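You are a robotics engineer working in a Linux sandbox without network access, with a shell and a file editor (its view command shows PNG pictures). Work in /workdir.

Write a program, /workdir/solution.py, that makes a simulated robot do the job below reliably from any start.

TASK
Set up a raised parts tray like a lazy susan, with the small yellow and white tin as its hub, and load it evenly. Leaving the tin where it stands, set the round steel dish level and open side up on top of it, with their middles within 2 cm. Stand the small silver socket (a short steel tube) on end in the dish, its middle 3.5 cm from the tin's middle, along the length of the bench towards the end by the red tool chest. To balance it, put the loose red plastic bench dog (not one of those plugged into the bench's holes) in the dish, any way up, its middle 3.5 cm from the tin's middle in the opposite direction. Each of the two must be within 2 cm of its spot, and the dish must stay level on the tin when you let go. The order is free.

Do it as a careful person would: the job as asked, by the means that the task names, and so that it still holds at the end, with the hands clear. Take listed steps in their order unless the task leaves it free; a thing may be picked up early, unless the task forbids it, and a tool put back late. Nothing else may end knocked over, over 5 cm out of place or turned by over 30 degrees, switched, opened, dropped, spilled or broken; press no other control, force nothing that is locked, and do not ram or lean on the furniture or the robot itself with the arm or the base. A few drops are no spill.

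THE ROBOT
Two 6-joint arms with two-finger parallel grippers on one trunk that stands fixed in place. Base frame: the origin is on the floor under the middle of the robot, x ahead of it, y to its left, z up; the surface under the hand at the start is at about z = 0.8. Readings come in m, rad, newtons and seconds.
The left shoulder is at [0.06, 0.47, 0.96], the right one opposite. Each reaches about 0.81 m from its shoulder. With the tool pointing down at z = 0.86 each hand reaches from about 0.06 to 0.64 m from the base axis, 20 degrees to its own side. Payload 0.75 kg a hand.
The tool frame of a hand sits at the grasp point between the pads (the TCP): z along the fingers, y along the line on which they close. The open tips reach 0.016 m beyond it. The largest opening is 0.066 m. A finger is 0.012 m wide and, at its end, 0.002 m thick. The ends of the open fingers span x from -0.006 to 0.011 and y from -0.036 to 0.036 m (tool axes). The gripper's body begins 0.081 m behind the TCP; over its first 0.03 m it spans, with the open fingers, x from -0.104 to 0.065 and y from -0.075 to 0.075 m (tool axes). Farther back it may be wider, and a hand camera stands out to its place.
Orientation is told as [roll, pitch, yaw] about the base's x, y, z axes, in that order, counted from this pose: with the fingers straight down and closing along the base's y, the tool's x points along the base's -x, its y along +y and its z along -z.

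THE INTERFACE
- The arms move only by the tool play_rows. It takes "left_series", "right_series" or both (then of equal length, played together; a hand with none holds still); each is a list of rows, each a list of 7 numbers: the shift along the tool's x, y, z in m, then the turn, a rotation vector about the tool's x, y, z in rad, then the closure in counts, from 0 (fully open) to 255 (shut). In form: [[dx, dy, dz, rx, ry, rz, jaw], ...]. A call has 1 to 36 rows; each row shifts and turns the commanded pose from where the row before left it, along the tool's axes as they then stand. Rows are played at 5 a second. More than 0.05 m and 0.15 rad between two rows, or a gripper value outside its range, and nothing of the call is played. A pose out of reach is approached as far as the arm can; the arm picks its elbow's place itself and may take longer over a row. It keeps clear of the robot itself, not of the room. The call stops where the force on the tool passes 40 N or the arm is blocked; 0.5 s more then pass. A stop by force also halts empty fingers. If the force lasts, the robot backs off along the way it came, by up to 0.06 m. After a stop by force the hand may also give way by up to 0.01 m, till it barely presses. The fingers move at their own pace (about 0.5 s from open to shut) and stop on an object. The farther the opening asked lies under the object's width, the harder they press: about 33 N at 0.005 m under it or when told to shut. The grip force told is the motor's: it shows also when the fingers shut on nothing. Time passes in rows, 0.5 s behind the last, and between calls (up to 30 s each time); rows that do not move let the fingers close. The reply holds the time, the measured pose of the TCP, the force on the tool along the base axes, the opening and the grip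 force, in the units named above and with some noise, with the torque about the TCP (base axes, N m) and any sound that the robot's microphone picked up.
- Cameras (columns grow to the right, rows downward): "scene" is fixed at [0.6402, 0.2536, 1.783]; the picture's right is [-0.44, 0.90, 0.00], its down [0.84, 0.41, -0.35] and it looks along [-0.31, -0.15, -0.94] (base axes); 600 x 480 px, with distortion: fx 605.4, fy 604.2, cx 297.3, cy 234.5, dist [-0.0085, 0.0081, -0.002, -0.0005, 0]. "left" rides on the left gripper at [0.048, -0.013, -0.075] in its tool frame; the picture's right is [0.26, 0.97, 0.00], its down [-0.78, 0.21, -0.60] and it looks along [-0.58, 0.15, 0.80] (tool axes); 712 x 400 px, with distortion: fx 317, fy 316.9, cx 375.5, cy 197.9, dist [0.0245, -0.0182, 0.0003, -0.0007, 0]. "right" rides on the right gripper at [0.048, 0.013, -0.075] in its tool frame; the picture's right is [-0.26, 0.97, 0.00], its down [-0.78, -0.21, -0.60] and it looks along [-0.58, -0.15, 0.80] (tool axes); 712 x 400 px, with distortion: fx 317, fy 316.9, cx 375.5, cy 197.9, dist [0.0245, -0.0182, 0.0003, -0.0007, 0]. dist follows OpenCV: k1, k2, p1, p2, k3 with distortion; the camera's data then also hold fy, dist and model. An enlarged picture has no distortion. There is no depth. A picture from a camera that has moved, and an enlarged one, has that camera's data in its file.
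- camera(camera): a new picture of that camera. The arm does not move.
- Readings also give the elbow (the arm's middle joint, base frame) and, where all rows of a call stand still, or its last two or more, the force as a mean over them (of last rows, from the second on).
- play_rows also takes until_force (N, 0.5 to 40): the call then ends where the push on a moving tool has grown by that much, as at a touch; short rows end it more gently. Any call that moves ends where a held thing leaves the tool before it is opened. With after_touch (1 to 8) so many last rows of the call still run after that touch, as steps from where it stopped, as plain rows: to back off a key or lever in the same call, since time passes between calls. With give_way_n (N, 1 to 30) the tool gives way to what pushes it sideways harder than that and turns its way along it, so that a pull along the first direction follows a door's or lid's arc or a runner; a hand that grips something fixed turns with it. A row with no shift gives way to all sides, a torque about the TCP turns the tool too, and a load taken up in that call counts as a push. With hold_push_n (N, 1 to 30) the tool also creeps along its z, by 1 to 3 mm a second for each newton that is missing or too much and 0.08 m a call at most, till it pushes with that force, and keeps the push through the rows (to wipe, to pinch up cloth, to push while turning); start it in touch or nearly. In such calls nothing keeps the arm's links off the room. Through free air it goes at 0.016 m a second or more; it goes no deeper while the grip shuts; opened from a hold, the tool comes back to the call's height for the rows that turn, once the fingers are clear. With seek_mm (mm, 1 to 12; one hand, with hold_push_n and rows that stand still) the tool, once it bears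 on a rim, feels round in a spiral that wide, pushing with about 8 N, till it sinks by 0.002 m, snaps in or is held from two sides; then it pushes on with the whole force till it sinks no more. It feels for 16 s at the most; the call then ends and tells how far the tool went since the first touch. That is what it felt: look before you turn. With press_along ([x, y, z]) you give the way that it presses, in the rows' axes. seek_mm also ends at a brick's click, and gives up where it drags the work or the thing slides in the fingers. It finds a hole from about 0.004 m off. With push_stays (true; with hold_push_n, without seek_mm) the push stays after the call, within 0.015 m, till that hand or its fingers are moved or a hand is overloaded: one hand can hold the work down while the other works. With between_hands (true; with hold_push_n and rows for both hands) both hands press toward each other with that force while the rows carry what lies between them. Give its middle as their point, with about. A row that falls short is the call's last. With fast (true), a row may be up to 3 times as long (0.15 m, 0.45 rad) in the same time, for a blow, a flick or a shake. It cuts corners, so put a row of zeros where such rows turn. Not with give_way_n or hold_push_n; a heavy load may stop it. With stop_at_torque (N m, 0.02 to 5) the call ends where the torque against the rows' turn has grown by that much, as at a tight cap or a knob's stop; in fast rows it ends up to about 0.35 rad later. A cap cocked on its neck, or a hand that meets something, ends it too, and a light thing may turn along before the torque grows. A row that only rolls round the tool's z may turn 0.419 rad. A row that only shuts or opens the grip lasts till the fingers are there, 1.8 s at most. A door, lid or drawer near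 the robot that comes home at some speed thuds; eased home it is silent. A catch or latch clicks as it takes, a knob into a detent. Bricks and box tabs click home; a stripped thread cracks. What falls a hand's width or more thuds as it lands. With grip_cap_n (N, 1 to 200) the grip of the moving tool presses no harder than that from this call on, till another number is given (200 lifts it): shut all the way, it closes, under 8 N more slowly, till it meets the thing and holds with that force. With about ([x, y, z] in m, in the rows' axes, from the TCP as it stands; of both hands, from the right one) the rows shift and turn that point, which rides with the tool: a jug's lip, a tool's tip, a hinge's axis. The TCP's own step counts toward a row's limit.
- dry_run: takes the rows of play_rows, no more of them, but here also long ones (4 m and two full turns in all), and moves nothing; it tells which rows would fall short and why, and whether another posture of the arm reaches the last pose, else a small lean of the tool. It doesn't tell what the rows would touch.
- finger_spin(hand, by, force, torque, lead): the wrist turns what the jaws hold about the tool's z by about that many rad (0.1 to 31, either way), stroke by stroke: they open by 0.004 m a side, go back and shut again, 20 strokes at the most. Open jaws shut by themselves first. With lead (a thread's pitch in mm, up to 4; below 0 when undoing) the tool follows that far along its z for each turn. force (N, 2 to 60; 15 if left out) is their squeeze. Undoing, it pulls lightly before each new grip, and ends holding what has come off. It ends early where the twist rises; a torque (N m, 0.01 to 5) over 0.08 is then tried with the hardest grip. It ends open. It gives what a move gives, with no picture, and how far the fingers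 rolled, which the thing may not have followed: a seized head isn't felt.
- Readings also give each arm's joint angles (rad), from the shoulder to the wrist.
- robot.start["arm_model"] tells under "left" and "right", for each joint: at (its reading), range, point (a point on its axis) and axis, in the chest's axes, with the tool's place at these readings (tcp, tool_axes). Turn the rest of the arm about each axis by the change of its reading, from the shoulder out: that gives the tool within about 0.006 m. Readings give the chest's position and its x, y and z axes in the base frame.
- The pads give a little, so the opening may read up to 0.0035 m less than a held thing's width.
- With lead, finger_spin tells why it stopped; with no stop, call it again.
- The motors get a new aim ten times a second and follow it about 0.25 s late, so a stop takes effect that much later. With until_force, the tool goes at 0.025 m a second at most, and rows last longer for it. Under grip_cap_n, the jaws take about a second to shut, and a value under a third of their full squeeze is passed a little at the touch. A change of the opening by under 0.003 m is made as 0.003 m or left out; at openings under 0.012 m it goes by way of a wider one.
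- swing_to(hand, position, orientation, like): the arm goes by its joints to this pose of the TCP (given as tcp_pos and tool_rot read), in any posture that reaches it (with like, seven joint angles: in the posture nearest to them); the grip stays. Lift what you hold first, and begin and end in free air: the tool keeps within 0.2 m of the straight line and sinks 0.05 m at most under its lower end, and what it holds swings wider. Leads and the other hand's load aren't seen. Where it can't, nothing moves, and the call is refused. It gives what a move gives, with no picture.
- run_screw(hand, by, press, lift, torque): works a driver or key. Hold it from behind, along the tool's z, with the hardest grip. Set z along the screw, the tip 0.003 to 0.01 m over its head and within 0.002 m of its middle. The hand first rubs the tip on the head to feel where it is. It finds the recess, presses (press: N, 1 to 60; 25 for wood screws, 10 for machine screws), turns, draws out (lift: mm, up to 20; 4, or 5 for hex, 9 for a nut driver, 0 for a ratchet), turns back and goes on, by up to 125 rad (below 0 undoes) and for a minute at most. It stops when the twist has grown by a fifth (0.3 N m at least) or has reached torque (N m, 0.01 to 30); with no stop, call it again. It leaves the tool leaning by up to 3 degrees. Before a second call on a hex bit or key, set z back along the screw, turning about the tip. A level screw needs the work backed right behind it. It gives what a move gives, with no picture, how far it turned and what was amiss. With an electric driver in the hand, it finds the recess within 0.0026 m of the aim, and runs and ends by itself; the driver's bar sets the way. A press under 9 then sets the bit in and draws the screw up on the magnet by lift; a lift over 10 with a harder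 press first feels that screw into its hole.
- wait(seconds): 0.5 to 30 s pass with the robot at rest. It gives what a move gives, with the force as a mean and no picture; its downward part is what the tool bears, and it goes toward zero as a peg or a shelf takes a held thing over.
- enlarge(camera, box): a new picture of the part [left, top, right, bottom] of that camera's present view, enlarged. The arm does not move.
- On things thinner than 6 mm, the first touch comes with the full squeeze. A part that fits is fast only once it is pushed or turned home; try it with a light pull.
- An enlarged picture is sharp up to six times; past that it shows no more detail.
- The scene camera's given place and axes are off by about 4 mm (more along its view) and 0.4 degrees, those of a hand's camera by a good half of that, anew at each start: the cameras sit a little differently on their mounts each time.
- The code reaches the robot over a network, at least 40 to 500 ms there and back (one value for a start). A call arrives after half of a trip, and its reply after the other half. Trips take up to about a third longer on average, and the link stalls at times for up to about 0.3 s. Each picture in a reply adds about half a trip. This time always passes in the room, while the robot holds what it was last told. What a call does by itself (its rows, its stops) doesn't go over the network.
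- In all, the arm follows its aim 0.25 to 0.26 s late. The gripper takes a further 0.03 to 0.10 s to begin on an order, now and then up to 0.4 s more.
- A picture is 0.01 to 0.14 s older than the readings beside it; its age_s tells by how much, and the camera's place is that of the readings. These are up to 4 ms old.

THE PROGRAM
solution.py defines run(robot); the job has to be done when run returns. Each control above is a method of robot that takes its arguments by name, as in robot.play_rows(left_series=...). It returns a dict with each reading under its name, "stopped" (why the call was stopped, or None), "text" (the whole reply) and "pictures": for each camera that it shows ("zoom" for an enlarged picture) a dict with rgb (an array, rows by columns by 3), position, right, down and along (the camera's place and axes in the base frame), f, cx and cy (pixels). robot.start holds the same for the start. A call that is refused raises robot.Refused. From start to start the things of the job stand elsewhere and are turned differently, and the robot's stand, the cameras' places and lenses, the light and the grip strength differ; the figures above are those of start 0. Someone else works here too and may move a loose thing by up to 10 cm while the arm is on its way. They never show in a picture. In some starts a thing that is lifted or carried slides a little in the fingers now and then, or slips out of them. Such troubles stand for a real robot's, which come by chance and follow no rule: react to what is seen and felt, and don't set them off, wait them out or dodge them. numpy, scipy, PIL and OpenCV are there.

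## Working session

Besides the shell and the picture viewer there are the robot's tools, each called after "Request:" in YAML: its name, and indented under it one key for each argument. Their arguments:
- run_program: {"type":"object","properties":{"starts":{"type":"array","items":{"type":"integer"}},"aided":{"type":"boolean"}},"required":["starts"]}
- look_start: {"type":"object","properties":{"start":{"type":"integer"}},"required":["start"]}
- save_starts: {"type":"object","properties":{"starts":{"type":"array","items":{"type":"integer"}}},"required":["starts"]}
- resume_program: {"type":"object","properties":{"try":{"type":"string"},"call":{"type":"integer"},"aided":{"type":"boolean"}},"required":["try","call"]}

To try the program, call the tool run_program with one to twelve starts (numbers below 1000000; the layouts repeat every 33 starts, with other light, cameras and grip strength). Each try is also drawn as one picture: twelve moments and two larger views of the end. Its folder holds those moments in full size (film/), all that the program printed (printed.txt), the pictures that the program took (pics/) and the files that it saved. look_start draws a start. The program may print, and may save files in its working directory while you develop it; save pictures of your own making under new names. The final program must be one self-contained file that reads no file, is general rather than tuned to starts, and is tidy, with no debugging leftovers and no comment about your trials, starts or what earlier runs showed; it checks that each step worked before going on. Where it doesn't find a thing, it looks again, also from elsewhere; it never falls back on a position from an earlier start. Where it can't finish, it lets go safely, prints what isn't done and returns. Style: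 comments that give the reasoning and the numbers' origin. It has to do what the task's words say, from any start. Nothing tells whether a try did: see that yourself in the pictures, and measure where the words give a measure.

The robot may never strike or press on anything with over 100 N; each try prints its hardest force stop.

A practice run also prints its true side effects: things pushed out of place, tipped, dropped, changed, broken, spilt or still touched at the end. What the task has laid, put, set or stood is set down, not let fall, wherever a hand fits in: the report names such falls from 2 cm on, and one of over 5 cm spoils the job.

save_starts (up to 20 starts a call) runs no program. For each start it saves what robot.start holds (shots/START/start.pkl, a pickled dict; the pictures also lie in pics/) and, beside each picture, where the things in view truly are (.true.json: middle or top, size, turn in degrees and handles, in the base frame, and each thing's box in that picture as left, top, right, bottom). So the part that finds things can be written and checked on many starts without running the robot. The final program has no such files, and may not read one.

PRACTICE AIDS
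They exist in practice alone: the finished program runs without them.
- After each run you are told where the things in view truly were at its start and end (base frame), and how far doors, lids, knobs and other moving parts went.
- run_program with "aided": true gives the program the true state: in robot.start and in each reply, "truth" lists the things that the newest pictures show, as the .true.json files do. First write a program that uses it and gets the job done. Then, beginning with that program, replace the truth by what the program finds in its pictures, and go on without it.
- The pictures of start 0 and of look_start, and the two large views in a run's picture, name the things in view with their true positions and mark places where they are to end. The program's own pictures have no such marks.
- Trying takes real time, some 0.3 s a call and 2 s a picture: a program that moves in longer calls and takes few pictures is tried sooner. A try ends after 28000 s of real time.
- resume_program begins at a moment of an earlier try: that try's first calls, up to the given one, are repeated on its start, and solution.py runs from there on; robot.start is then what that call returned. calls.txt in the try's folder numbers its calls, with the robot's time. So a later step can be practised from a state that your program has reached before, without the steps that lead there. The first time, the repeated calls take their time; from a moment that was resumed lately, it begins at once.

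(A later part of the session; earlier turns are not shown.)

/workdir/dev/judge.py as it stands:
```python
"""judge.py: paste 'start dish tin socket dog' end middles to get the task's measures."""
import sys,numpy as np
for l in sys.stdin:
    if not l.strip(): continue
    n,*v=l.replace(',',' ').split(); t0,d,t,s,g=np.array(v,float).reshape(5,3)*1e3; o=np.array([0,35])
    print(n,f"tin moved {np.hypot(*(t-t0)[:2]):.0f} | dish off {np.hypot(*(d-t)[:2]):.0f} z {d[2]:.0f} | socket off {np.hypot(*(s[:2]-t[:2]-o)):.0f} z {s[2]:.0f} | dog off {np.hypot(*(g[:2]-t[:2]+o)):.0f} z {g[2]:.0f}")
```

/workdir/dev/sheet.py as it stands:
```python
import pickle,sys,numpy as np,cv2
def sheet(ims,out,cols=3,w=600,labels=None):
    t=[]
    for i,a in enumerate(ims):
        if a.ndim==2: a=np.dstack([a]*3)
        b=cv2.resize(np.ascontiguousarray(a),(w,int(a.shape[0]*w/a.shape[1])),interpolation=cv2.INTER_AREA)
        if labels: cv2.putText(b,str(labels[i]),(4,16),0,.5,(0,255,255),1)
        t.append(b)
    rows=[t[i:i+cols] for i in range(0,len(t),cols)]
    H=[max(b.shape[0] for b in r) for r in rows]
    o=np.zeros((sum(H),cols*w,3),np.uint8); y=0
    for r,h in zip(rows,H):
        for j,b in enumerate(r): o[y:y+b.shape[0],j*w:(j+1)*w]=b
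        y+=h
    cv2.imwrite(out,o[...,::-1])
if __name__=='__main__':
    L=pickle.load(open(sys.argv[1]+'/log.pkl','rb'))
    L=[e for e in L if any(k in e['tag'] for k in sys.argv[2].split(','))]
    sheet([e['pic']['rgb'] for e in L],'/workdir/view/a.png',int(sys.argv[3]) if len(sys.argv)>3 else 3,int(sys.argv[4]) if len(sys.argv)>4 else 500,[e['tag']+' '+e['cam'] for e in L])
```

```bash
cd /workdir && cat > dev/v3_results.txt <<'E'
660 0.395 0.075 0.836  0.398 0.074 0.893  0.395 0.075 0.836  0.397 0.108 0.9  0.394 0.038 0.906
661 0.339 0.086 0.836  0.339 0.085 0.893  0.34 0.085 0.836  0.339 0.12 0.9  0.338 0.048 0.906
662 0.335 0.044 0.836  0.336 0.045 0.893  0.335 0.043 0.836  0.333 0.078 0.9  0.333 0.009 0.906
663 0.338 0.083 0.836  0.342 0.083 0.893  0.339 0.082 0.836  0.337 0.119 0.9  0.337 0.046 0.906
664 0.338 0.052 0.836  0.339 0.051 0.893  0.338 0.051 0.836  0.34 0.089 0.9  0.34 0.018 0.899
665 0.354 -0.108 0.836  0.359 -0.103 0.893  0.358 -0.106 0.836  0.358 -0.071 0.9  0.356 -0.142 0.906
E
python dev/judge.py < dev/v3_results.txt
```

```text
660 tin moved 0 | dish off 3 z 893 | socket off 3 z 900 | dog off 2 z 906
661 tin moved 1 | dish off 1 z 893 | socket off 1 z 900 | dog off 3 z 906
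662 tin moved 1 | dish off 2 z 893 | socket off 2 z 900 | dog off 2 z 906
663 tin moved 1 | dish off 3 z 893 | socket off 3 z 900 | dog off 2 z 906
664 tin moved 1 | dish off 1 z 893 | socket off 4 z 900 | dog off 3 z 899
665 tin moved 4 | dish off 3 z 893 | socket off 0 z 900 | dog off 2 z 906
```

Request:
run_program:
  starts: [666,667,668,669,670,671]

```text
start 666: the program ran to its end; ended at 280 s after 158 calls; force stops 0; side effects: none; picture: runs/037_start666/film.png
truly, at the start (base frame, m): steel parts dish middle [0.496, 0.214, 0.821], turned 59.0 degrees; small wax polish tin middle [0.47, -0.112, 0.836], turned -90.0 degrees; thirteen millimetre socket middle [0.531, -0.298, 0.814], turned 77.0 degrees; bench dog middle [0.549, -0.362, 0.82], turned -10.0 degrees; left vice crank middle [0.403, -0.001, 0.739], turned to 0.0 degrees (shut -144.0, open 4680.0)
truly, at the end (base frame, m): steel parts dish middle [0.472, -0.115, 0.893], turned -45.0 degrees; small wax polish tin middle [0.472, -0.115, 0.836], turned -90.0 degrees; thirteen millimetre socket middle [0.471, -0.081, 0.9], turned 120.0 degrees; bench dog middle [0.471, -0.152, 0.906], turned 75.0 degrees
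truly, parts that move: left vice crank turns from -144 (shut) to 4680 (open) degrees: 0 at the start, 0 to 0 on the way, 0 at the end; vice jaw slides from -2 (shut) to 65 (open) mm: 0 at the start, 0 to 0 on the way, 0 at the end; right vice crank turns from -144 (shut) to 4680 (open) degrees: 0 at the start, 0 to 0 on the way, 0 at the end
Setback: the right arm was stopped: stopped in row 7 (right hand): the held thing left the tool; the commanded pose is now the measured one.
The dish is on the tin, with the socket and the dog at their spots.

start 667: the program ran to its end; ended at 278 s after 162 calls; force stops 0; side effects: none; picture: runs/037_start667/film.png
truly, at the start (base frame, m): steel parts dish middle [0.512, 0.274, 0.821], turned -44.0 degrees; small wax polish tin middle [0.422, 0.029, 0.836], turned -90.0 degrees; thirteen millimetre socket middle [0.555, -0.232, 0.814], turned 11.0 degrees; bench dog middle [0.447, -0.066, 0.82], turned -69.0 degrees; left vice crank middle [0.403, -0.001, 0.739], turned to 0.0 degrees (shut -144.0, open 4680.0); marker cap middle [0.655, 0.215, 0.81], turned 5.0 degrees; marker pen middle [0.65, 0.266, 0.809], turned 5.0 degrees; sanding block middle [0.675, 0.405, 0.815], turned -82.0 degrees
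truly, at the end (base frame, m): steel parts dish middle [0.421, 0.026, 0.893], turned -52.0 degrees; small wax polish tin middle [0.423, 0.027, 0.836], turned -91.0 degrees; thirteen millimetre socket middle [0.423, 0.063, 0.9], turned 14.0 degrees; bench dog middle [0.421, -0.006, 0.906], turned -120.0 degrees
truly, parts that move: left vice crank turns from -144 (shut) to 4680 (open) degrees: 0 at the start, 0 to 0 on the way, 0 at the end; vice jaw slides from -2 (shut) to 65 (open) mm: 0 at the start, 0 to 0 on the way, 0 at the end; right vice crank turns from -144 (shut) to 4680 (open) degrees: 0 at the start, 0 to 0 on the way, 0 at the end
The dish is on the tin, with the socket and the dog at their spots.

start 668: the program ran to its end; ended at 258 s after 144 calls; force stops 0; side effects: none; picture: runs/037_start668/film.png
truly, at the start (base frame, m): steel parts dish middle [0.46, 0.098, 0.821], turned 14.0 degrees; small wax polish tin middle [0.405, -0.046, 0.836], turned -90.0 degrees; thirteen millimetre socket middle [0.486, -0.226, 0.814], turned 4.0 degrees; bench dog middle [0.355, -0.269, 0.82], turned 168.0 degrees; left vice crank middle [0.353, 0.049, 0.739], turned to 0.0 degrees (shut -144.0, open 4680.0); vice jaw middle [0.676, -0.267, 0.789], slid to 0.0 (shut -0.002, open 0.065); right vice crank middle [0.353, -0.582, 0.739], turned to 0.0 degrees (shut -144.0, open 4680.0); marker cap middle [0.605, 0.265, 0.81], turned 5.0 degrees
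truly, at the end (base frame, m): steel parts dish middle [0.404, -0.048, 0.893], turned 23.0 degrees; small wax polish tin middle [0.406, -0.047, 0.836], turned -90.0 degrees; thirteen millimetre socket middle [0.405, -0.009, 0.9], turned -30.0 degrees; bench dog middle [0.407, -0.084, 0.903], turned 89.0 degrees
truly, parts that move: left vice crank turns from -144 (shut) to 4680 (open) degrees: 0 at the start, 0 to 0 on the way, 0 at the end; vice jaw slides from -2 (shut) to 65 (open) mm: 0 at the start, 0 to 0 on the way, 0 at the end; right vice crank turns from -144 (shut) to 4680 (open) degrees: 0 at the start, 0 to 0 on the way, 0 at the end
Setback: the dog is not where it was.
The dish is on the tin, with the socket and the dog at their spots.

start 669: the program ran to its end; ended at 251 s after 160 calls; force stops 0; side effects: none; picture: runs/037_start669/film.png
truly, at the start (base frame, m): steel parts dish middle [0.35, 0.344, 0.821], turned 129.0 degrees; small wax polish tin middle [0.339, 0.134, 0.836], turned -90.0 degrees; thirteen millimetre socket middle [0.482, -0.075, 0.814], turned 90.0 degrees; bench dog middle [0.426, 0.017, 0.82], turned -66.0 degrees; left vice crank middle [0.353, -0.001, 0.739], turned to 0.0 degrees (shut -144.0, open 4680.0); marker cap middle [0.605, 0.215, 0.81], turned 5.0 degrees; marker pen middle [0.6, 0.266, 0.809], turned 5.0 degrees; sanding block middle [0.625, 0.405, 0.815], turned -82.0 degrees
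truly, at the end (base frame, m): steel parts dish middle [0.338, 0.133, 0.893], turned 111.0 degrees; small wax polish tin middle [0.339, 0.134, 0.836], turned -90.0 degrees; thirteen millimetre socket middle [0.341, 0.168, 0.9], turned -120.0 degrees; bench dog middle [0.337, 0.094, 0.906], turned -106.0 degrees
truly, parts that move: left vice crank turns from -144 (shut) to 4680 (open) degrees: 0 at the start, 0 to 0 on the way, 0 at the end; vice jaw slides from -2 (shut) to 65 (open) mm: 0 at the start, 0 to 0 on the way, 0 at the end
The dish is on the tin, with the socket and the dog at their spots.

start 670: the program ran to its end; ended at 215 s after 146 calls; force stops 0; side effects: none; picture: runs/037_start670/film.png
truly, at the start (base frame, m): steel parts dish middle [0.352, 0.265, 0.821], turned 65.0 degrees; small wax polish tin middle [0.322, 0.019, 0.836], turned -90.0 degrees; thirteen millimetre socket middle [0.458, -0.225, 0.814], turned 157.0 degrees; bench dog middle [0.397, -0.091, 0.82], turned -70.0 degrees; left vice crank middle [0.353, 0.049, 0.739], turned to 0.0 degrees (shut -144.0, open 4680.0); marker cap middle [0.605, 0.265, 0.81], turned 5.0 degrees; marker pen middle [0.6, 0.316, 0.809], turned 5.0 degrees
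truly, at the end (base frame, m): steel parts dish middle [0.322, 0.018, 0.893], turned 58.0 degrees; small wax polish tin middle [0.323, 0.019, 0.836], turned -91.0 degrees; thirteen millimetre socket middle [0.323, 0.054, 0.9], turned 148.0 degrees; bench dog middle [0.321, -0.016, 0.899], turned -90.0 degrees
truly, parts that move: left vice crank turns from -144 (shut) to 4680 (open) degrees: 0 at the start, 0 to 0 on the way, 0 at the end; vice jaw slides from -2 (shut) to 65 (open) mm: 0 at the start, 0 to 0 on the way, 0 at the end; right vice crank turns from -144 (shut) to 4680 (open) degrees: 0 at the start, 0 to 0 on the way, 0 at the end
Setback: the right arm was stopped: stopped in row 5 (right hand): the held thing left the tool; the commanded pose is now the measured one.
The dish is on the tin, with the socket and the dog at their spots.

start 671: the program ran to its end; ended at 218 s after 126 calls; force stops 0; side effects: none; picture: runs/037_start671/film.png
truly, at the start (base frame, m): steel parts dish middle [0.472, 0.164, 0.821], turned -2.0 degrees; small wax polish tin middle [0.329, -0.002, 0.836], turned -90.0 degrees; thirteen millimetre socket middle [0.52, -0.194, 0.814], turned -66.0 degrees; bench dog middle [0.41, -0.163, 0.82], turned -115.0 degrees; left vice crank middle [0.353, -0.051, 0.739], turned to 0.0 degrees (shut -144.0, open 4680.0); marker cap middle [0.605, 0.165, 0.81], turned 5.0 degrees; marker pen middle [0.6, 0.216, 0.809], turned 5.0 degrees
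truly, at the end (base frame, m): steel parts dish middle [0.328, -0.003, 0.893], turned -18.0 degrees; small wax polish tin middle [0.33, -0.003, 0.836], turned -92.0 degrees; thirteen millimetre socket middle [0.328, 0.035, 0.9], turned -22.0 degrees; bench dog middle [0.329, -0.039, 0.906], turned -91.0 degrees
truly, parts that move: left vice crank turns from -144 (shut) to 4680 (open) degrees: 0 at the start, 0 to 0 on the way, 0 at the end; vice jaw slides from -2 (shut) to 65 (open) mm: 0 at the start, 0 to 0 on the way, 0 at the end
The dish is on the tin, with the socket and the dog at their spots.
```

```bash
cd /workdir && cat >> dev/v3_results.txt <<'E'
666 0.47 -0.112 0.836  0.472 -0.115 0.893  0.472 -0.115 0.836  0.471 -0.081 0.9  0.471 -0.152 0.906
667 0.422 0.029 0.836  0.421 0.026 0.893  0.423 0.027 0.836  0.423 0.063 0.9  0.421 -0.006 0.906
668 0.405 -0.046 0.836  0.404 -0.048 0.893  0.406 -0.047 0.836  0.405 -0.009 0.9  0.407 -0.084 0.903
669 0.339 0.134 0.836  0.338 0.133 0.893  0.339 0.134 0.836  0.341 0.168 0.9  0.337 0.094 0.906
670 0.322 0.019 0.836  0.322 0.018 0.893  0.323 0.019 0.836  0.323 0.054 0.9  0.321 -0.016 0.899
671 0.329 -0.002 0.836  0.328 -0.003 0.893  0.33 -0.003 0.836  0.328 0.035 0.9  0.329 -0.039 0.906
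E
python dev/judge.py < dev/v3_results.txt | tail -6
```

```text
666 tin moved 4 | dish off 0 z 893 | socket off 1 z 900 | dog off 2 z 906
667 tin moved 2 | dish off 2 z 893 | socket off 1 z 900 | dog off 3 z 906
668 tin moved 1 | dish off 2 z 893 | socket off 3 z 900 | dog off 2 z 903
669 tin moved 0 | dish off 1 z 893 | socket off 2 z 900 | dog off 5 z 906
670 tin moved 1 | dish off 1 z 893 | socket off 0 z 900 | dog off 2 z 899
671 tin moved 1 | dish off 2 z 893 | socket off 4 z 900 | dog off 1 z 906
```

Request:
run_program:
  starts: [672,673,674,675,676,677]

```text
start 672: the program ran to its end; ended at 210 s after 143 calls; force stops 0; side effects: none; picture: runs/038_start672/film.png
truly, at the start (base frame, m): steel parts dish middle [0.4, 0.119, 0.821], turned -135.0 degrees; small wax polish tin middle [0.334, -0.238, 0.836], turned -90.0 degrees; thirteen millimetre socket middle [0.491, -0.304, 0.814], turned 18.0 degrees; bench dog middle [0.316, -0.435, 0.82], turned -141.0 degrees; left vice crank middle [0.353, -0.051, 0.739], turned to 0.0 degrees (shut -144.0, open 4680.0); marker cap middle [0.605, 0.165, 0.81], turned 5.0 degrees; marker pen middle [0.6, 0.216, 0.809], turned 5.0 degrees; right vice crank middle [0.353, -0.682, 0.739], turned to 0.0 degrees (shut -144.0, open 4680.0)
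truly, at the end (base frame, m): steel parts dish middle [0.34, -0.234, 0.893], turned -146.0 degrees; small wax polish tin middle [0.336, -0.236, 0.836], turned -89.0 degrees; thirteen millimetre socket middle [0.334, -0.201, 0.9], turned 93.0 degrees; bench dog middle [0.334, -0.276, 0.906], turned 180.0 degrees
truly, parts that move: left vice crank turns from -144 (shut) to 4680 (open) degrees: 0 at the start, 0 to 0 on the way, 0 at the end; right vice crank turns from -144 (shut) to 4680 (open) degrees: 0 at the start, 0 to 0 on the way, 0 at the end; vice jaw slides from -2 (shut) to 65 (open) mm: 0 at the start, 0 to 0 on the way, 0 at the end
Setback: the dog is not where it was.
The dish is on the tin, with the socket and the dog at their spots.

start 673: the program ran to its end; ended at 279 s after 168 calls; force stops 0; side effects: none; picture: runs/038_start673/film.png
truly, at the start (base frame, m): steel parts dish middle [0.435, 0.267, 0.821], turned 12.0 degrees; small wax polish tin middle [0.487, 0.038, 0.836], turned -90.0 degrees; thirteen millimetre socket middle [0.546, -0.171, 0.814], turned 38.0 degrees; bench dog middle [0.481, -0.298, 0.82], turned 24.0 degrees; left vice crank middle [0.403, 0.049, 0.739], turned to 0.0 degrees (shut -144.0, open 4680.0); marker cap middle [0.655, 0.265, 0.81], turned 5.0 degrees; marker pen middle [0.65, 0.316, 0.809], turned 5.0 degrees; sanding block middle [0.675, 0.455, 0.815], turned -82.0 degrees
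truly, at the end (base frame, m): steel parts dish middle [0.488, 0.038, 0.893], turned -59.0 degrees; small wax polish tin middle [0.49, 0.036, 0.836], turned -89.0 degrees; thirteen millimetre socket middle [0.49, 0.073, 0.9], turned 4.0 degrees; bench dog middle [0.486, 0.006, 0.906], turned -19.0 degrees
truly, parts that move: left vice crank turns from -144 (shut) to 4680 (open) degrees: 0 at the start, 0 to 0 on the way, 0 at the end; vice jaw slides from -2 (shut) to 65 (open) mm: 0 at the start, 0 to 0 on the way, 0 at the end; right vice crank turns from -144 (shut) to 4680 (open) degrees: 0 at the start, 0 to 0 on the way, 0 at the end
The dish is on the tin, with the socket and the dog at their spots.

start 674: the program ran to its end; ended at 236 s after 151 calls; force stops 0; side effects: none; picture: runs/038_start674/film.png
truly, at the start (base frame, m): steel parts dish middle [0.387, 0.185, 0.821], turned -3.0 degrees; small wax polish tin middle [0.389, 0.026, 0.836], turned -90.0 degrees; thirteen millimetre socket middle [0.46, -0.267, 0.814], turned 35.0 degrees; bench dog middle [0.431, -0.097, 0.82], turned 176.0 degrees; marker cap middle [0.605, 0.115, 0.81], turned 5.0 degrees; marker pen middle [0.6, 0.166, 0.809], turned 5.0 degrees; left vice crank middle [0.353, -0.101, 0.739], turned to 0.0 degrees (shut -144.0, open 4680.0); sanding block middle [0.625, 0.305, 0.815], turned -82.0 degrees
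truly, at the end (base frame, m): steel parts dish middle [0.389, 0.025, 0.893], turned -16.0 degrees; small wax polish tin middle [0.39, 0.026, 0.836], turned -91.0 degrees; thirteen millimetre socket middle [0.392, 0.062, 0.9], turned 63.0 degrees; bench dog middle [0.389, -0.012, 0.906], turned -180.0 degrees; left vice crank middle [0.353, -0.101, 0.739], turned to 0.0 degrees (shut -144.0, open 4680.0)
truly, parts that move: left vice crank turns from -144 (shut) to 4680 (open) degrees: 0 at the start, 0 to 0 on the way, 0 at the end; vice jaw slides from -2 (shut) to 65 (open) mm: 0 at the start, 0 to 0 on the way, 0 at the end
The dish is on the tin, with the socket and the dog at their spots.

start 675: the program ran to its end; ended at 250 s after 162 calls; force stops 0; side effects: none; picture: runs/038_start675/film.png
truly, at the start (base frame, m): steel parts dish middle [0.478, 0.032, 0.821], turned 178.0 degrees; small wax polish tin middle [0.442, -0.155, 0.836], turned -90.0 degrees; thirteen millimetre socket middle [0.53, -0.255, 0.814], turned 31.0 degrees; bench dog middle [0.288, -0.41, 0.82], turned 102.0 degrees; left vice crank middle [0.353, -0.051, 0.739], turned to 0.0 degrees (shut -144.0, open 4680.0); marker cap middle [0.605, 0.165, 0.81], turned 5.0 degrees; marker pen middle [0.6, 0.216, 0.809], turned 5.0 degrees; vice jaw middle [0.676, -0.367, 0.789], slid to 0.0 (shut -0.002, open 0.065)
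truly, at the end (base frame, m): steel parts dish middle [0.446, -0.153, 0.893], turned 167.0 degrees; small wax polish tin middle [0.444, -0.153, 0.836], turned -90.0 degrees; thirteen millimetre socket middle [0.444, -0.121, 0.9], turned 63.0 degrees; bench dog middle [0.443, -0.189, 0.906], turned 90.0 degrees
truly, parts that move: left vice crank turns from -144 (shut) to 4680 (open) degrees: 0 at the start, 0 to 0 on the way, 0 at the end; vice jaw slides from -2 (shut) to 65 (open) mm: 0 at the start, 0 to 0 on the way, 0 at the end; right vice crank turns from -144 (shut) to 4680 (open) degrees: 0 at the start, 0 to 0 on the way, 0 at the end
The dish is on the tin, with the socket and the dog at their spots.

start 676: the program ran to its end; ended at 235 s after 139 calls; force stops 0; side effects: none; picture: runs/038_start676/film.png
truly, at the start (base frame, m): steel parts dish middle [0.414, 0.192, 0.821], turned -45.0 degrees; small wax polish tin middle [0.392, 0.031, 0.836], turned -90.0 degrees; thirteen millimetre socket middle [0.447, -0.077, 0.814], turned -113.0 degrees; bench dog middle [0.328, -0.277, 0.82], turned -18.0 degrees; left vice crank middle [0.353, -0.001, 0.739], turned to 0.0 degrees (shut -144.0, open 4680.0); marker cap middle [0.605, 0.215, 0.81], turned 5.0 degrees; marker pen middle [0.6, 0.266, 0.809], turned 5.0 degrees; vice jaw middle [0.676, -0.317, 0.789], slid to 0.0 (shut -0.002, open 0.065)
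truly, at the end (base frame, m): steel parts dish middle [0.393, 0.03, 0.893], turned -65.0 degrees; small wax polish tin middle [0.392, 0.03, 0.836], turned -90.0 degrees; thirteen millimetre socket middle [0.393, 0.07, 0.9], turned -102.0 degrees; bench dog middle [0.393, -0.002, 0.906], turned -91.0 degrees
truly, parts that move: left vice crank turns from -144 (shut) to 4680 (open) degrees: 0 at the start, 0 to 0 on the way, 0 at the end; vice jaw slides from -2 (shut) to 65 (open) mm: 0 at the start, 0 to 0 on the way, 0 at the end; right vice crank turns from -144 (shut) to 4680 (open) degrees: 0 at the start, 0 to 0 on the way, 0 at the end
Setback: the socket is not where it was.
The dish is on the tin, with the socket and the dog at their spots.

start 677: the program ran to its end; ended at 322 s after 180 calls; force stops 0; side effects: none; picture: runs/038_start677/film.png
truly, at the start (base frame, m): steel parts dish middle [0.449, 0.089, 0.821], turned 131.0 degrees; small wax polish tin middle [0.366, -0.22, 0.836], turned -90.0 degrees; thirteen millimetre socket middle [0.498, -0.316, 0.814], turned -151.0 degrees; bench dog middle [0.371, -0.329, 0.82], turned 69.0 degrees; left vice crank middle [0.353, -0.001, 0.739], turned to 0.0 degrees (shut -144.0, open 4680.0); right vice crank middle [0.353, -0.632, 0.739], turned to 0.0 degrees (shut -144.0, open 4680.0); vice jaw middle [0.676, -0.317, 0.789], slid to 0.0 (shut -0.002, open 0.065)
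truly, at the end (base frame, m): steel parts dish middle [0.371, -0.214, 0.893], turned 120.0 degrees; small wax polish tin middle [0.369, -0.217, 0.836], turned -92.0 degrees; thirteen millimetre socket middle [0.369, -0.182, 0.9], turned -63.0 degrees; bench dog middle [0.37, -0.252, 0.899], turned 75.0 degrees
truly, parts that move: left vice crank turns from -144 (shut) to 4680 (open) degrees: 0 at the start, 0 to 0 on the way, 0 at the end; right vice crank turns from -144 (shut) to 4680 (open) degrees: 0 at the start, 0 to 0 on the way, 0 at the end; vice jaw slides from -2 (shut) to 65 (open) mm: 0 at the start, 0 to 0 on the way, 0 at the end
Setback: the dog is not where it was.
The dish is on the tin, with the socket and the dog at their spots.
```

```bash
cd /workdir && cat >> dev/v3_results.txt <<'E'
672 0.334 -0.238 0.836  0.34 -0.234 0.893  0.336 -0.236 0.836  0.334 -0.201 0.9  0.334 -0.276 0.906
673 0.487 0.038 0.836  0.488 0.038 0.893  0.49 0.036 0.836  0.49 0.073 0.9  0.486 0.006 0.906
674 0.389 0.026 0.836  0.389 0.025 0.893  0.39 0.026 0.836  0.392 0.062 0.9  0.389 -0.012 0.906
675 0.442 -0.155 0.836  0.446 -0.153 0.893  0.444 -0.153 0.836  0.444 -0.121 0.9  0.443 -0.189 0.906
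676 0.392 0.031 0.836  0.393 0.03 0.893  0.392 0.03 0.836  0.393 0.07 0.9  0.393 -0.002 0.906
677 0.366 -0.22 0.836  0.371 -0.214 0.893  0.369 -0.217 0.836  0.369 -0.182 0.9  0.37 -0.252 0.899
E
python dev/judge.py < dev/v3_results.txt | tail -6
```

```text
672 tin moved 3 | dish off 4 z 893 | socket off 2 z 900 | dog off 5 z 906
673 tin moved 4 | dish off 3 z 893 | socket off 2 z 900 | dog off 6 z 906
674 tin moved 1 | dish off 1 z 893 | socket off 2 z 900 | dog off 3 z 906
675 tin moved 3 | dish off 2 z 893 | socket off 3 z 900 | dog off 1 z 906
676 tin moved 1 | dish off 1 z 893 | socket off 5 z 900 | dog off 3 z 906
677 tin moved 4 | dish off 4 z 893 | socket off 0 z 900 | dog off 1 z 899
```

Request:
run_program:
  starts: [678,679,680,681,682]

```text
start 678: the program ran to its end; ended at 180 s after 128 calls; force stops 0; side effects: none; picture: runs/039_start678/film.png
truly, at the start (base frame, m): steel parts dish middle [0.384, 0.112, 0.821], turned 175.0 degrees; small wax polish tin middle [0.328, -0.077, 0.836], turned -90.0 degrees; thirteen millimetre socket middle [0.514, -0.333, 0.814], turned 95.0 degrees; bench dog middle [0.325, -0.37, 0.82], turned 145.0 degrees; left vice crank middle [0.353, -0.051, 0.739], turned to 0.0 degrees (shut -144.0, open 4680.0); vice jaw middle [0.676, -0.367, 0.789], slid to 0.0 (shut -0.002, open 0.065); marker cap middle [0.605, 0.165, 0.81], turned 5.0 degrees; left seat bracket middle [0.781, -0.363, 0.816], turned -90.0 degrees; steel spacer middle [0.751, -0.539, 0.805], turned -90.0 degrees; marker pen middle [0.6, 0.216, 0.809], turned 5.0 degrees
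truly, at the end (base frame, m): steel parts dish middle [0.327, -0.08, 0.893], turned -170.0 degrees; small wax polish tin middle [0.329, -0.078, 0.836], turned -91.0 degrees; thirteen millimetre socket middle [0.329, -0.042, 0.9], turned 148.0 degrees; bench dog middle [0.33, -0.109, 0.906], turned 135.0 degrees; left vice crank middle [0.353, -0.051, 0.739], turned to 0.0 degrees (shut -144.0, open 4680.0)
truly, parts that move: left vice crank turns from -144 (shut) to 4680 (open) degrees: 0 at the start, 0 to 0 on the way, 0 at the end; vice jaw slides from -2 (shut) to 65 (open) mm: 0 at the start, 0 to 0 on the way, 0 at the end; right vice crank turns from -144 (shut) to 4680 (open) degrees: 0 at the start, 0 to 0 on the way, 0 at the end
The dish is on the tin, with the socket and the dog at their spots.

start 679: the program ran to its end; ended at 788 s after 449 calls; force stops 0; side effects: none; picture: runs/039_start679/film.png
truly, at the start (base frame, m): steel parts dish middle [0.452, 0.486, 0.821], turned 100.0 degrees; small wax polish tin middle [0.411, 0.174, 0.836], turned -90.0 degrees; thirteen millimetre socket middle [0.504, 0.101, 0.814], turned 131.0 degrees; bench dog middle [0.376, -0.05, 0.82], turned -17.0 degrees; left vice crank middle [0.353, 0.049, 0.739], turned to 0.0 degrees (shut -144.0, open 4680.0); marker pen middle [0.6, 0.316, 0.809], turned 5.0 degrees; marker cap middle [0.605, 0.265, 0.81], turned 5.0 degrees; sanding block middle [0.625, 0.455, 0.815], turned -82.0 degrees
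truly, at the end (base frame, m): steel parts dish middle [0.412, 0.173, 0.893], turned 59.0 degrees; small wax polish tin middle [0.411, 0.173, 0.836], turned -87.0 degrees; thirteen millimetre socket middle [0.413, 0.206, 0.9], turned 33.0 degrees; bench dog middle [0.411, 0.138, 0.906], turned -90.0 degrees
truly, parts that move: left vice crank turns from -144 (shut) to 4680 (open) degrees: 0 at the start, 0 to 0 on the way, 0 at the end; vice jaw slides from -2 (shut) to 65 (open) mm: 0 at the start, 0 to 0 on the way, 0 at the end; right vice crank turns from -144 (shut) to 4680 (open) degrees: 0 at the start, 0 to 0 on the way, 0 at the end
Setback: the socket is not where it was.
The dish is on the tin, with the socket and the dog at their spots.

start 680: the program ran to its end; ended at 638 s after 349 calls; force stops 0; side effects: none; picture: runs/039_start680/film.png
truly, at the start (base frame, m): steel parts dish middle [0.371, 0.239, 0.821], turned -29.0 degrees; small wax polish tin middle [0.459, -0.084, 0.836], turned -90.0 degrees; thirteen millimetre socket middle [0.527, -0.237, 0.814], turned 154.0 degrees; bench dog middle [0.38, -0.213, 0.82], turned 32.0 degrees; left vice crank middle [0.353, -0.051, 0.739], turned to 0.0 degrees (shut -144.0, open 4680.0); marker cap middle [0.605, 0.165, 0.81], turned 5.0 degrees; marker pen middle [0.6, 0.216, 0.809], turned 5.0 degrees; vice jaw middle [0.676, -0.367, 0.789], slid to 0.0 (shut -0.002, open 0.065); sanding block middle [0.625, 0.355, 0.815], turned -82.0 degrees
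truly, at the end (base frame, m): steel parts dish middle [0.46, -0.087, 0.893], turned 3.0 degrees; small wax polish tin middle [0.46, -0.086, 0.836], turned -91.0 degrees; thirteen millimetre socket middle [0.46, -0.053, 0.9], turned 148.0 degrees; bench dog middle [0.462, -0.123, 0.906], turned 60.0 degrees
truly, parts that move: left vice crank turns from -144 (shut) to 4680 (open) degrees: 0 at the start, 0 to 0 on the way, 0 at the end; vice jaw slides from -2 (shut) to 65 (open) mm: 0 at the start, 0 to 0 on the way, 0 at the end; right vice crank turns from -144 (shut) to 4680 (open) degrees: 0 at the start, 0 to 0 on the way, 0 at the end
Setback: the socket is not where it was.
The dish is on the tin, with the socket and the dog at their spots.

start 681: the program ran to its end; ended at 355 s after 213 calls; force stops 0; side effects: none; picture: runs/039_start681/film.png
truly, at the start (base frame, m): steel parts dish middle [0.495, 0.317, 0.821], turned 132.0 degrees; small wax polish tin middle [0.393, 0.135, 0.836], turned -90.0 degrees; thirteen millimetre socket middle [0.518, -0.156, 0.814], turned -49.0 degrees; bench dog middle [0.571, -0.17, 0.82], turned -7.0 degrees; left vice crank middle [0.403, -0.001, 0.739], turned to 0.0 degrees (shut -144.0, open 4680.0); marker pen middle [0.65, 0.266, 0.809], turned 5.0 degrees; marker cap middle [0.655, 0.215, 0.81], turned 5.0 degrees
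truly, at the end (base frame, m): steel parts dish middle [0.392, 0.134, 0.893], turned 108.0 degrees; small wax polish tin middle [0.394, 0.135, 0.836], turned -91.0 degrees; thirteen millimetre socket middle [0.394, 0.169, 0.9], turned 91.0 degrees; bench dog middle [0.391, 0.099, 0.906], turned 60.0 degrees
truly, parts that move: left vice crank turns from -144 (shut) to 4680 (open) degrees: 0 at the start, 0 to 0 on the way, 0 at the end; vice jaw slides from -2 (shut) to 65 (open) mm: 0 at the start, 0 to 0 on the way, 0 at the end
Setback: the socket is not where it was.
The dish is on the tin, with the socket and the dog at their spots.

start 682: the program ran to its end; ended at 262 s after 181 calls; force stops 0; side effects: none; picture: runs/039_start682/film.png
truly, at the start (base frame, m): steel parts dish middle [0.43, 0.478, 0.821], turned -23.0 degrees; small wax polish tin middle [0.47, 0.199, 0.836], turned -90.0 degrees; thirteen millimetre socket middle [0.502, -0.018, 0.814], turned -104.0 degrees; bench dog middle [0.362, -0.05, 0.82], turned 142.0 degrees; left vice crank middle [0.353, 0.049, 0.739], turned to 0.0 degrees (shut -144.0, open 4680.0); sanding block middle [0.625, 0.455, 0.815], turned -82.0 degrees; marker pen middle [0.6, 0.316, 0.809], turned 5.0 degrees; marker cap middle [0.605, 0.265, 0.81], turned 5.0 degrees
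truly, at the end (base frame, m): steel parts dish middle [0.468, 0.2, 0.893], turned -68.0 degrees; small wax polish tin middle [0.47, 0.199, 0.836], turned -90.0 degrees; thirteen millimetre socket middle [0.471, 0.235, 0.9], turned -31.0 degrees; bench dog middle [0.469, 0.166, 0.906], turned 120.0 degrees
truly, parts that move: left vice crank turns from -144 (shut) to 4680 (open) degrees: 0 at the start, 0 to 0 on the way, 0 at the end; vice jaw slides from -2 (shut) to 65 (open) mm: 0 at the start, 0 to 0 on the way, 0 at the end
Setback: the socket is not where it was.
The dish is on the tin, with the socket and the dog at their spots.
```

```bash
cd /workdir && cat >> dev/v3_results.txt <<'E'
678 0.328 -0.077 0.836  0.327 -0.08 0.893  0.329 -0.078 0.836  0.329 -0.042 0.9  0.33 -0.109 0.906
679 0.411 0.174 0.836  0.412 0.173 0.893  0.411 0.173 0.836  0.413 0.206 0.9  0.411 0.138 0.906
680 0.459 -0.084 0.836  0.46 -0.087 0.893  0.46 -0.086 0.836  0.46 -0.053 0.9  0.462 -0.123 0.906
681 0.393 0.135 0.836  0.392 0.134 0.893  0.394 0.135 0.836  0.394 0.169 0.9  0.391 0.099 0.906
682 0.47 0.199 0.836  0.468 0.2 0.893  0.47 0.199 0.836  0.471 0.235 0.9  0.469 0.166 0.906
E
python dev/judge.py < dev/v3_results.txt | tail -5; ls runs/039_start679/pics | grep png | tr '\n' ' '; head -5 runs/039_start679/calls.txt | cut -c1-250
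```

```text
678 tin moved 1 | dish off 3 z 893 | socket off 1 z 900 | dog off 4 z 906
679 tin moved 1 | dish off 1 z 893 | socket off 3 z 900 | dog off 0 z 906
680 tin moved 2 | dish off 1 z 893 | socket off 2 z 900 | dog off 3 z 906
681 tin moved 1 | dish off 2 z 893 | socket off 1 z 900 | dog off 3 z 906
682 tin moved 0 | dish off 2 z 893 | socket off 1 z 900 | dog off 2 z 906
000_left.png 000_right.png 000_scene.png 003_zoom.png 005_zoom.png 006_zoom.png 007_zoom.png 008_zoom.png 009_zoom.png 010_zoom.png 011_zoom.png 012_zoom.png 013_zoom.png 015_zoom.png 020_left.png 024_left.png 026_left.png 030_left.png 034_left.png 036_left.png 039_left.png 043_left.png 061_zoom.png 062_zoom.png 063_zoom.png 064_zoom.png 069_left.png 072_left.png 075_left.png 077_left.png 081_left.png 082_zoom.png 085_left.png 086_zoom.png 087_zoom.png 090_left.png 091_zoom.png 093_left.png 109_zoom.png 110_zoom.png 111_zoom.png 115_left.png 121_left.png 125_left.png 128_left.png 130_left.png 134_left.png 136_left.png 138_left.png 142_left.png 157_zoom.png 158_zoom.png 159_zoom.png 162_left.png 166_left.png 170_zoom.png 171_zoom.png 173_zoom.png 174_zoom.png 175_zoom.png 176_zoom.png 177_zoom.png 178_zoom.png 179_zoom.png 180_zoom.png 181_zoom.png 182_zoom.png 183_zoom.png 184_zoom.png 185_zoom.png 186_zoom.png 187_zoom.png 188_zoom.png 189_zoom.png 190_zoom.png 194_right.png 200_right.png 206_left.png 212_left.png 218_left.png 224_left.png 227_left.png 229_left.png 231_left.png 235_left.png 237_left.png 239_left.png 254_zoom.png 255_zoom.png 256_zoom.png 257_zoom.png 258_zoom.png 259_zoom.png 260_zoom.png 261_zoom.png 262_zoom.png 263_zoom.png 264_zoom.png 265_zoom.png 266_zoom.png 268_zoom.png 269_zoom.png 270_zoom.png 271_zoom.png 272_zoom.png 273_zoom.png 276_right.png 282_right.png 288_left.png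 293_left.png 299_left.png 305_left.png 308_left.png 311_left.png 313_left.png 316_left.png 317_zoom.png 319_left.png 320_zoom.png 323_left.png 337_zoom.png 338_zoom.png 339_zoom.png 340_zoom.png 342_zoom.png 343_zoom.png 344_zoom.png 345_zoom.png 346_zoom.png 347_zoom.png 348_zoom.png 351_left.png 354_left.png 356_left.png 358_left.png 361_left.png 364_left.png 366_left.png 380_zoom.png 381_zoom.png 382_zoom.png 383_zoom.png 387_left.png 390_left.png 392_left.png 394_left.png 398_left.png 399_zoom.png 401_left.png 402_zoom.png 403_zoom.png 406_left.png 407_zoom.png 409_left.png 422_zoom.png 423_zoom.png 424_zoom.png 428_left.png 433_left.png 436_left.png 438_left.png 440_left.png 443_left.png 445_left.png 449_left.png 461_zoom.png 462_zoom.png 463_zoom.png 466_left.png 469_left.png 474_left.png 476_left.png 479_left.png 481_left.png 485_left.png 498_zoom.png 500_zoom.png 501_zoom.png 1 2.6 s swing_to
2 5.0 s swing_to
3 5.2 s enlarge
4 5.7 s enlarge
5 6.2 s enlarge
```

View /workdir/runs/039_start679/film.png

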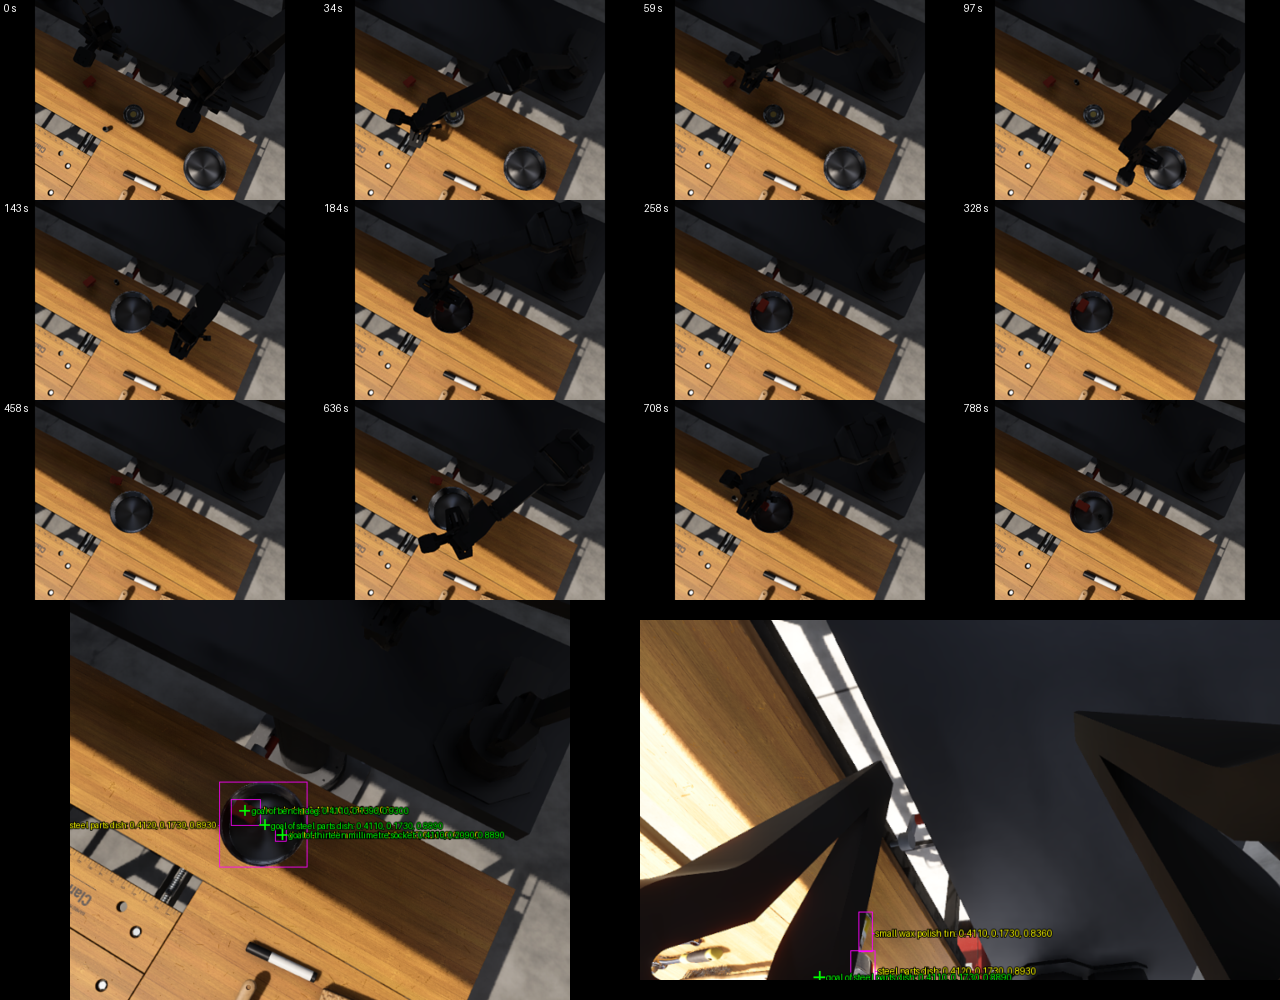

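View /workdir/runs/039_start680/film.png

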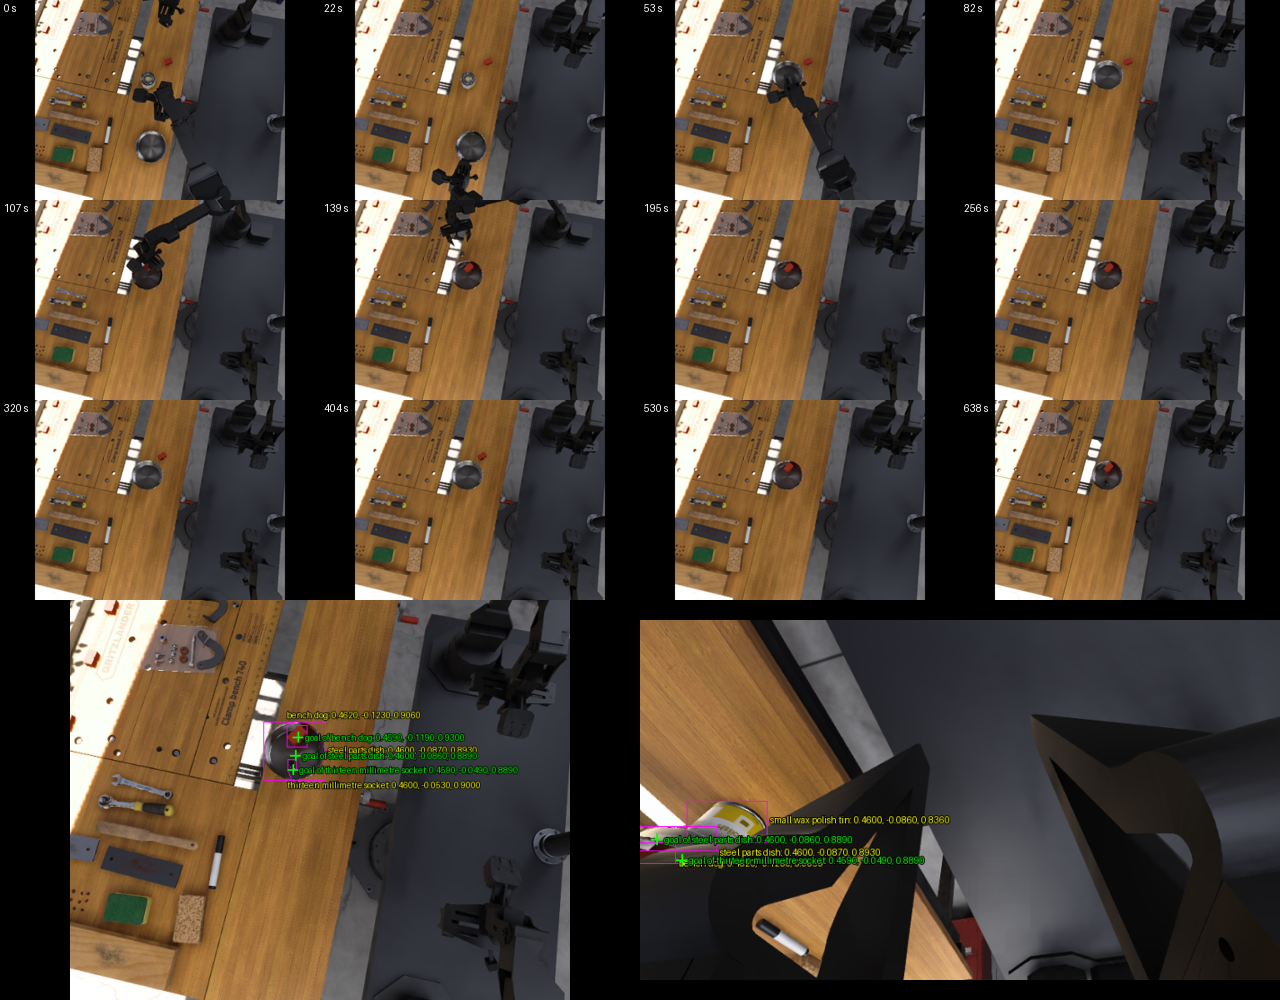

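```bash
cd /workdir && python - <<'E'
import sys; sys.path.insert(0,'dev')
import cv2, numpy as np
from sheet import sheet
n=['162_left','166_left','206_left','212_left','218_left','337_zoom','340_zoom','348_zoom','351_left']
ims=[np.uint8(255*(cv2.imread(f'runs/039_start679/pics/{k}.png')[...,::-1]/255)**.7) for k in n]
sheet(ims,'view/a.png',3,500,n)
E
```

```text
(no output)
```

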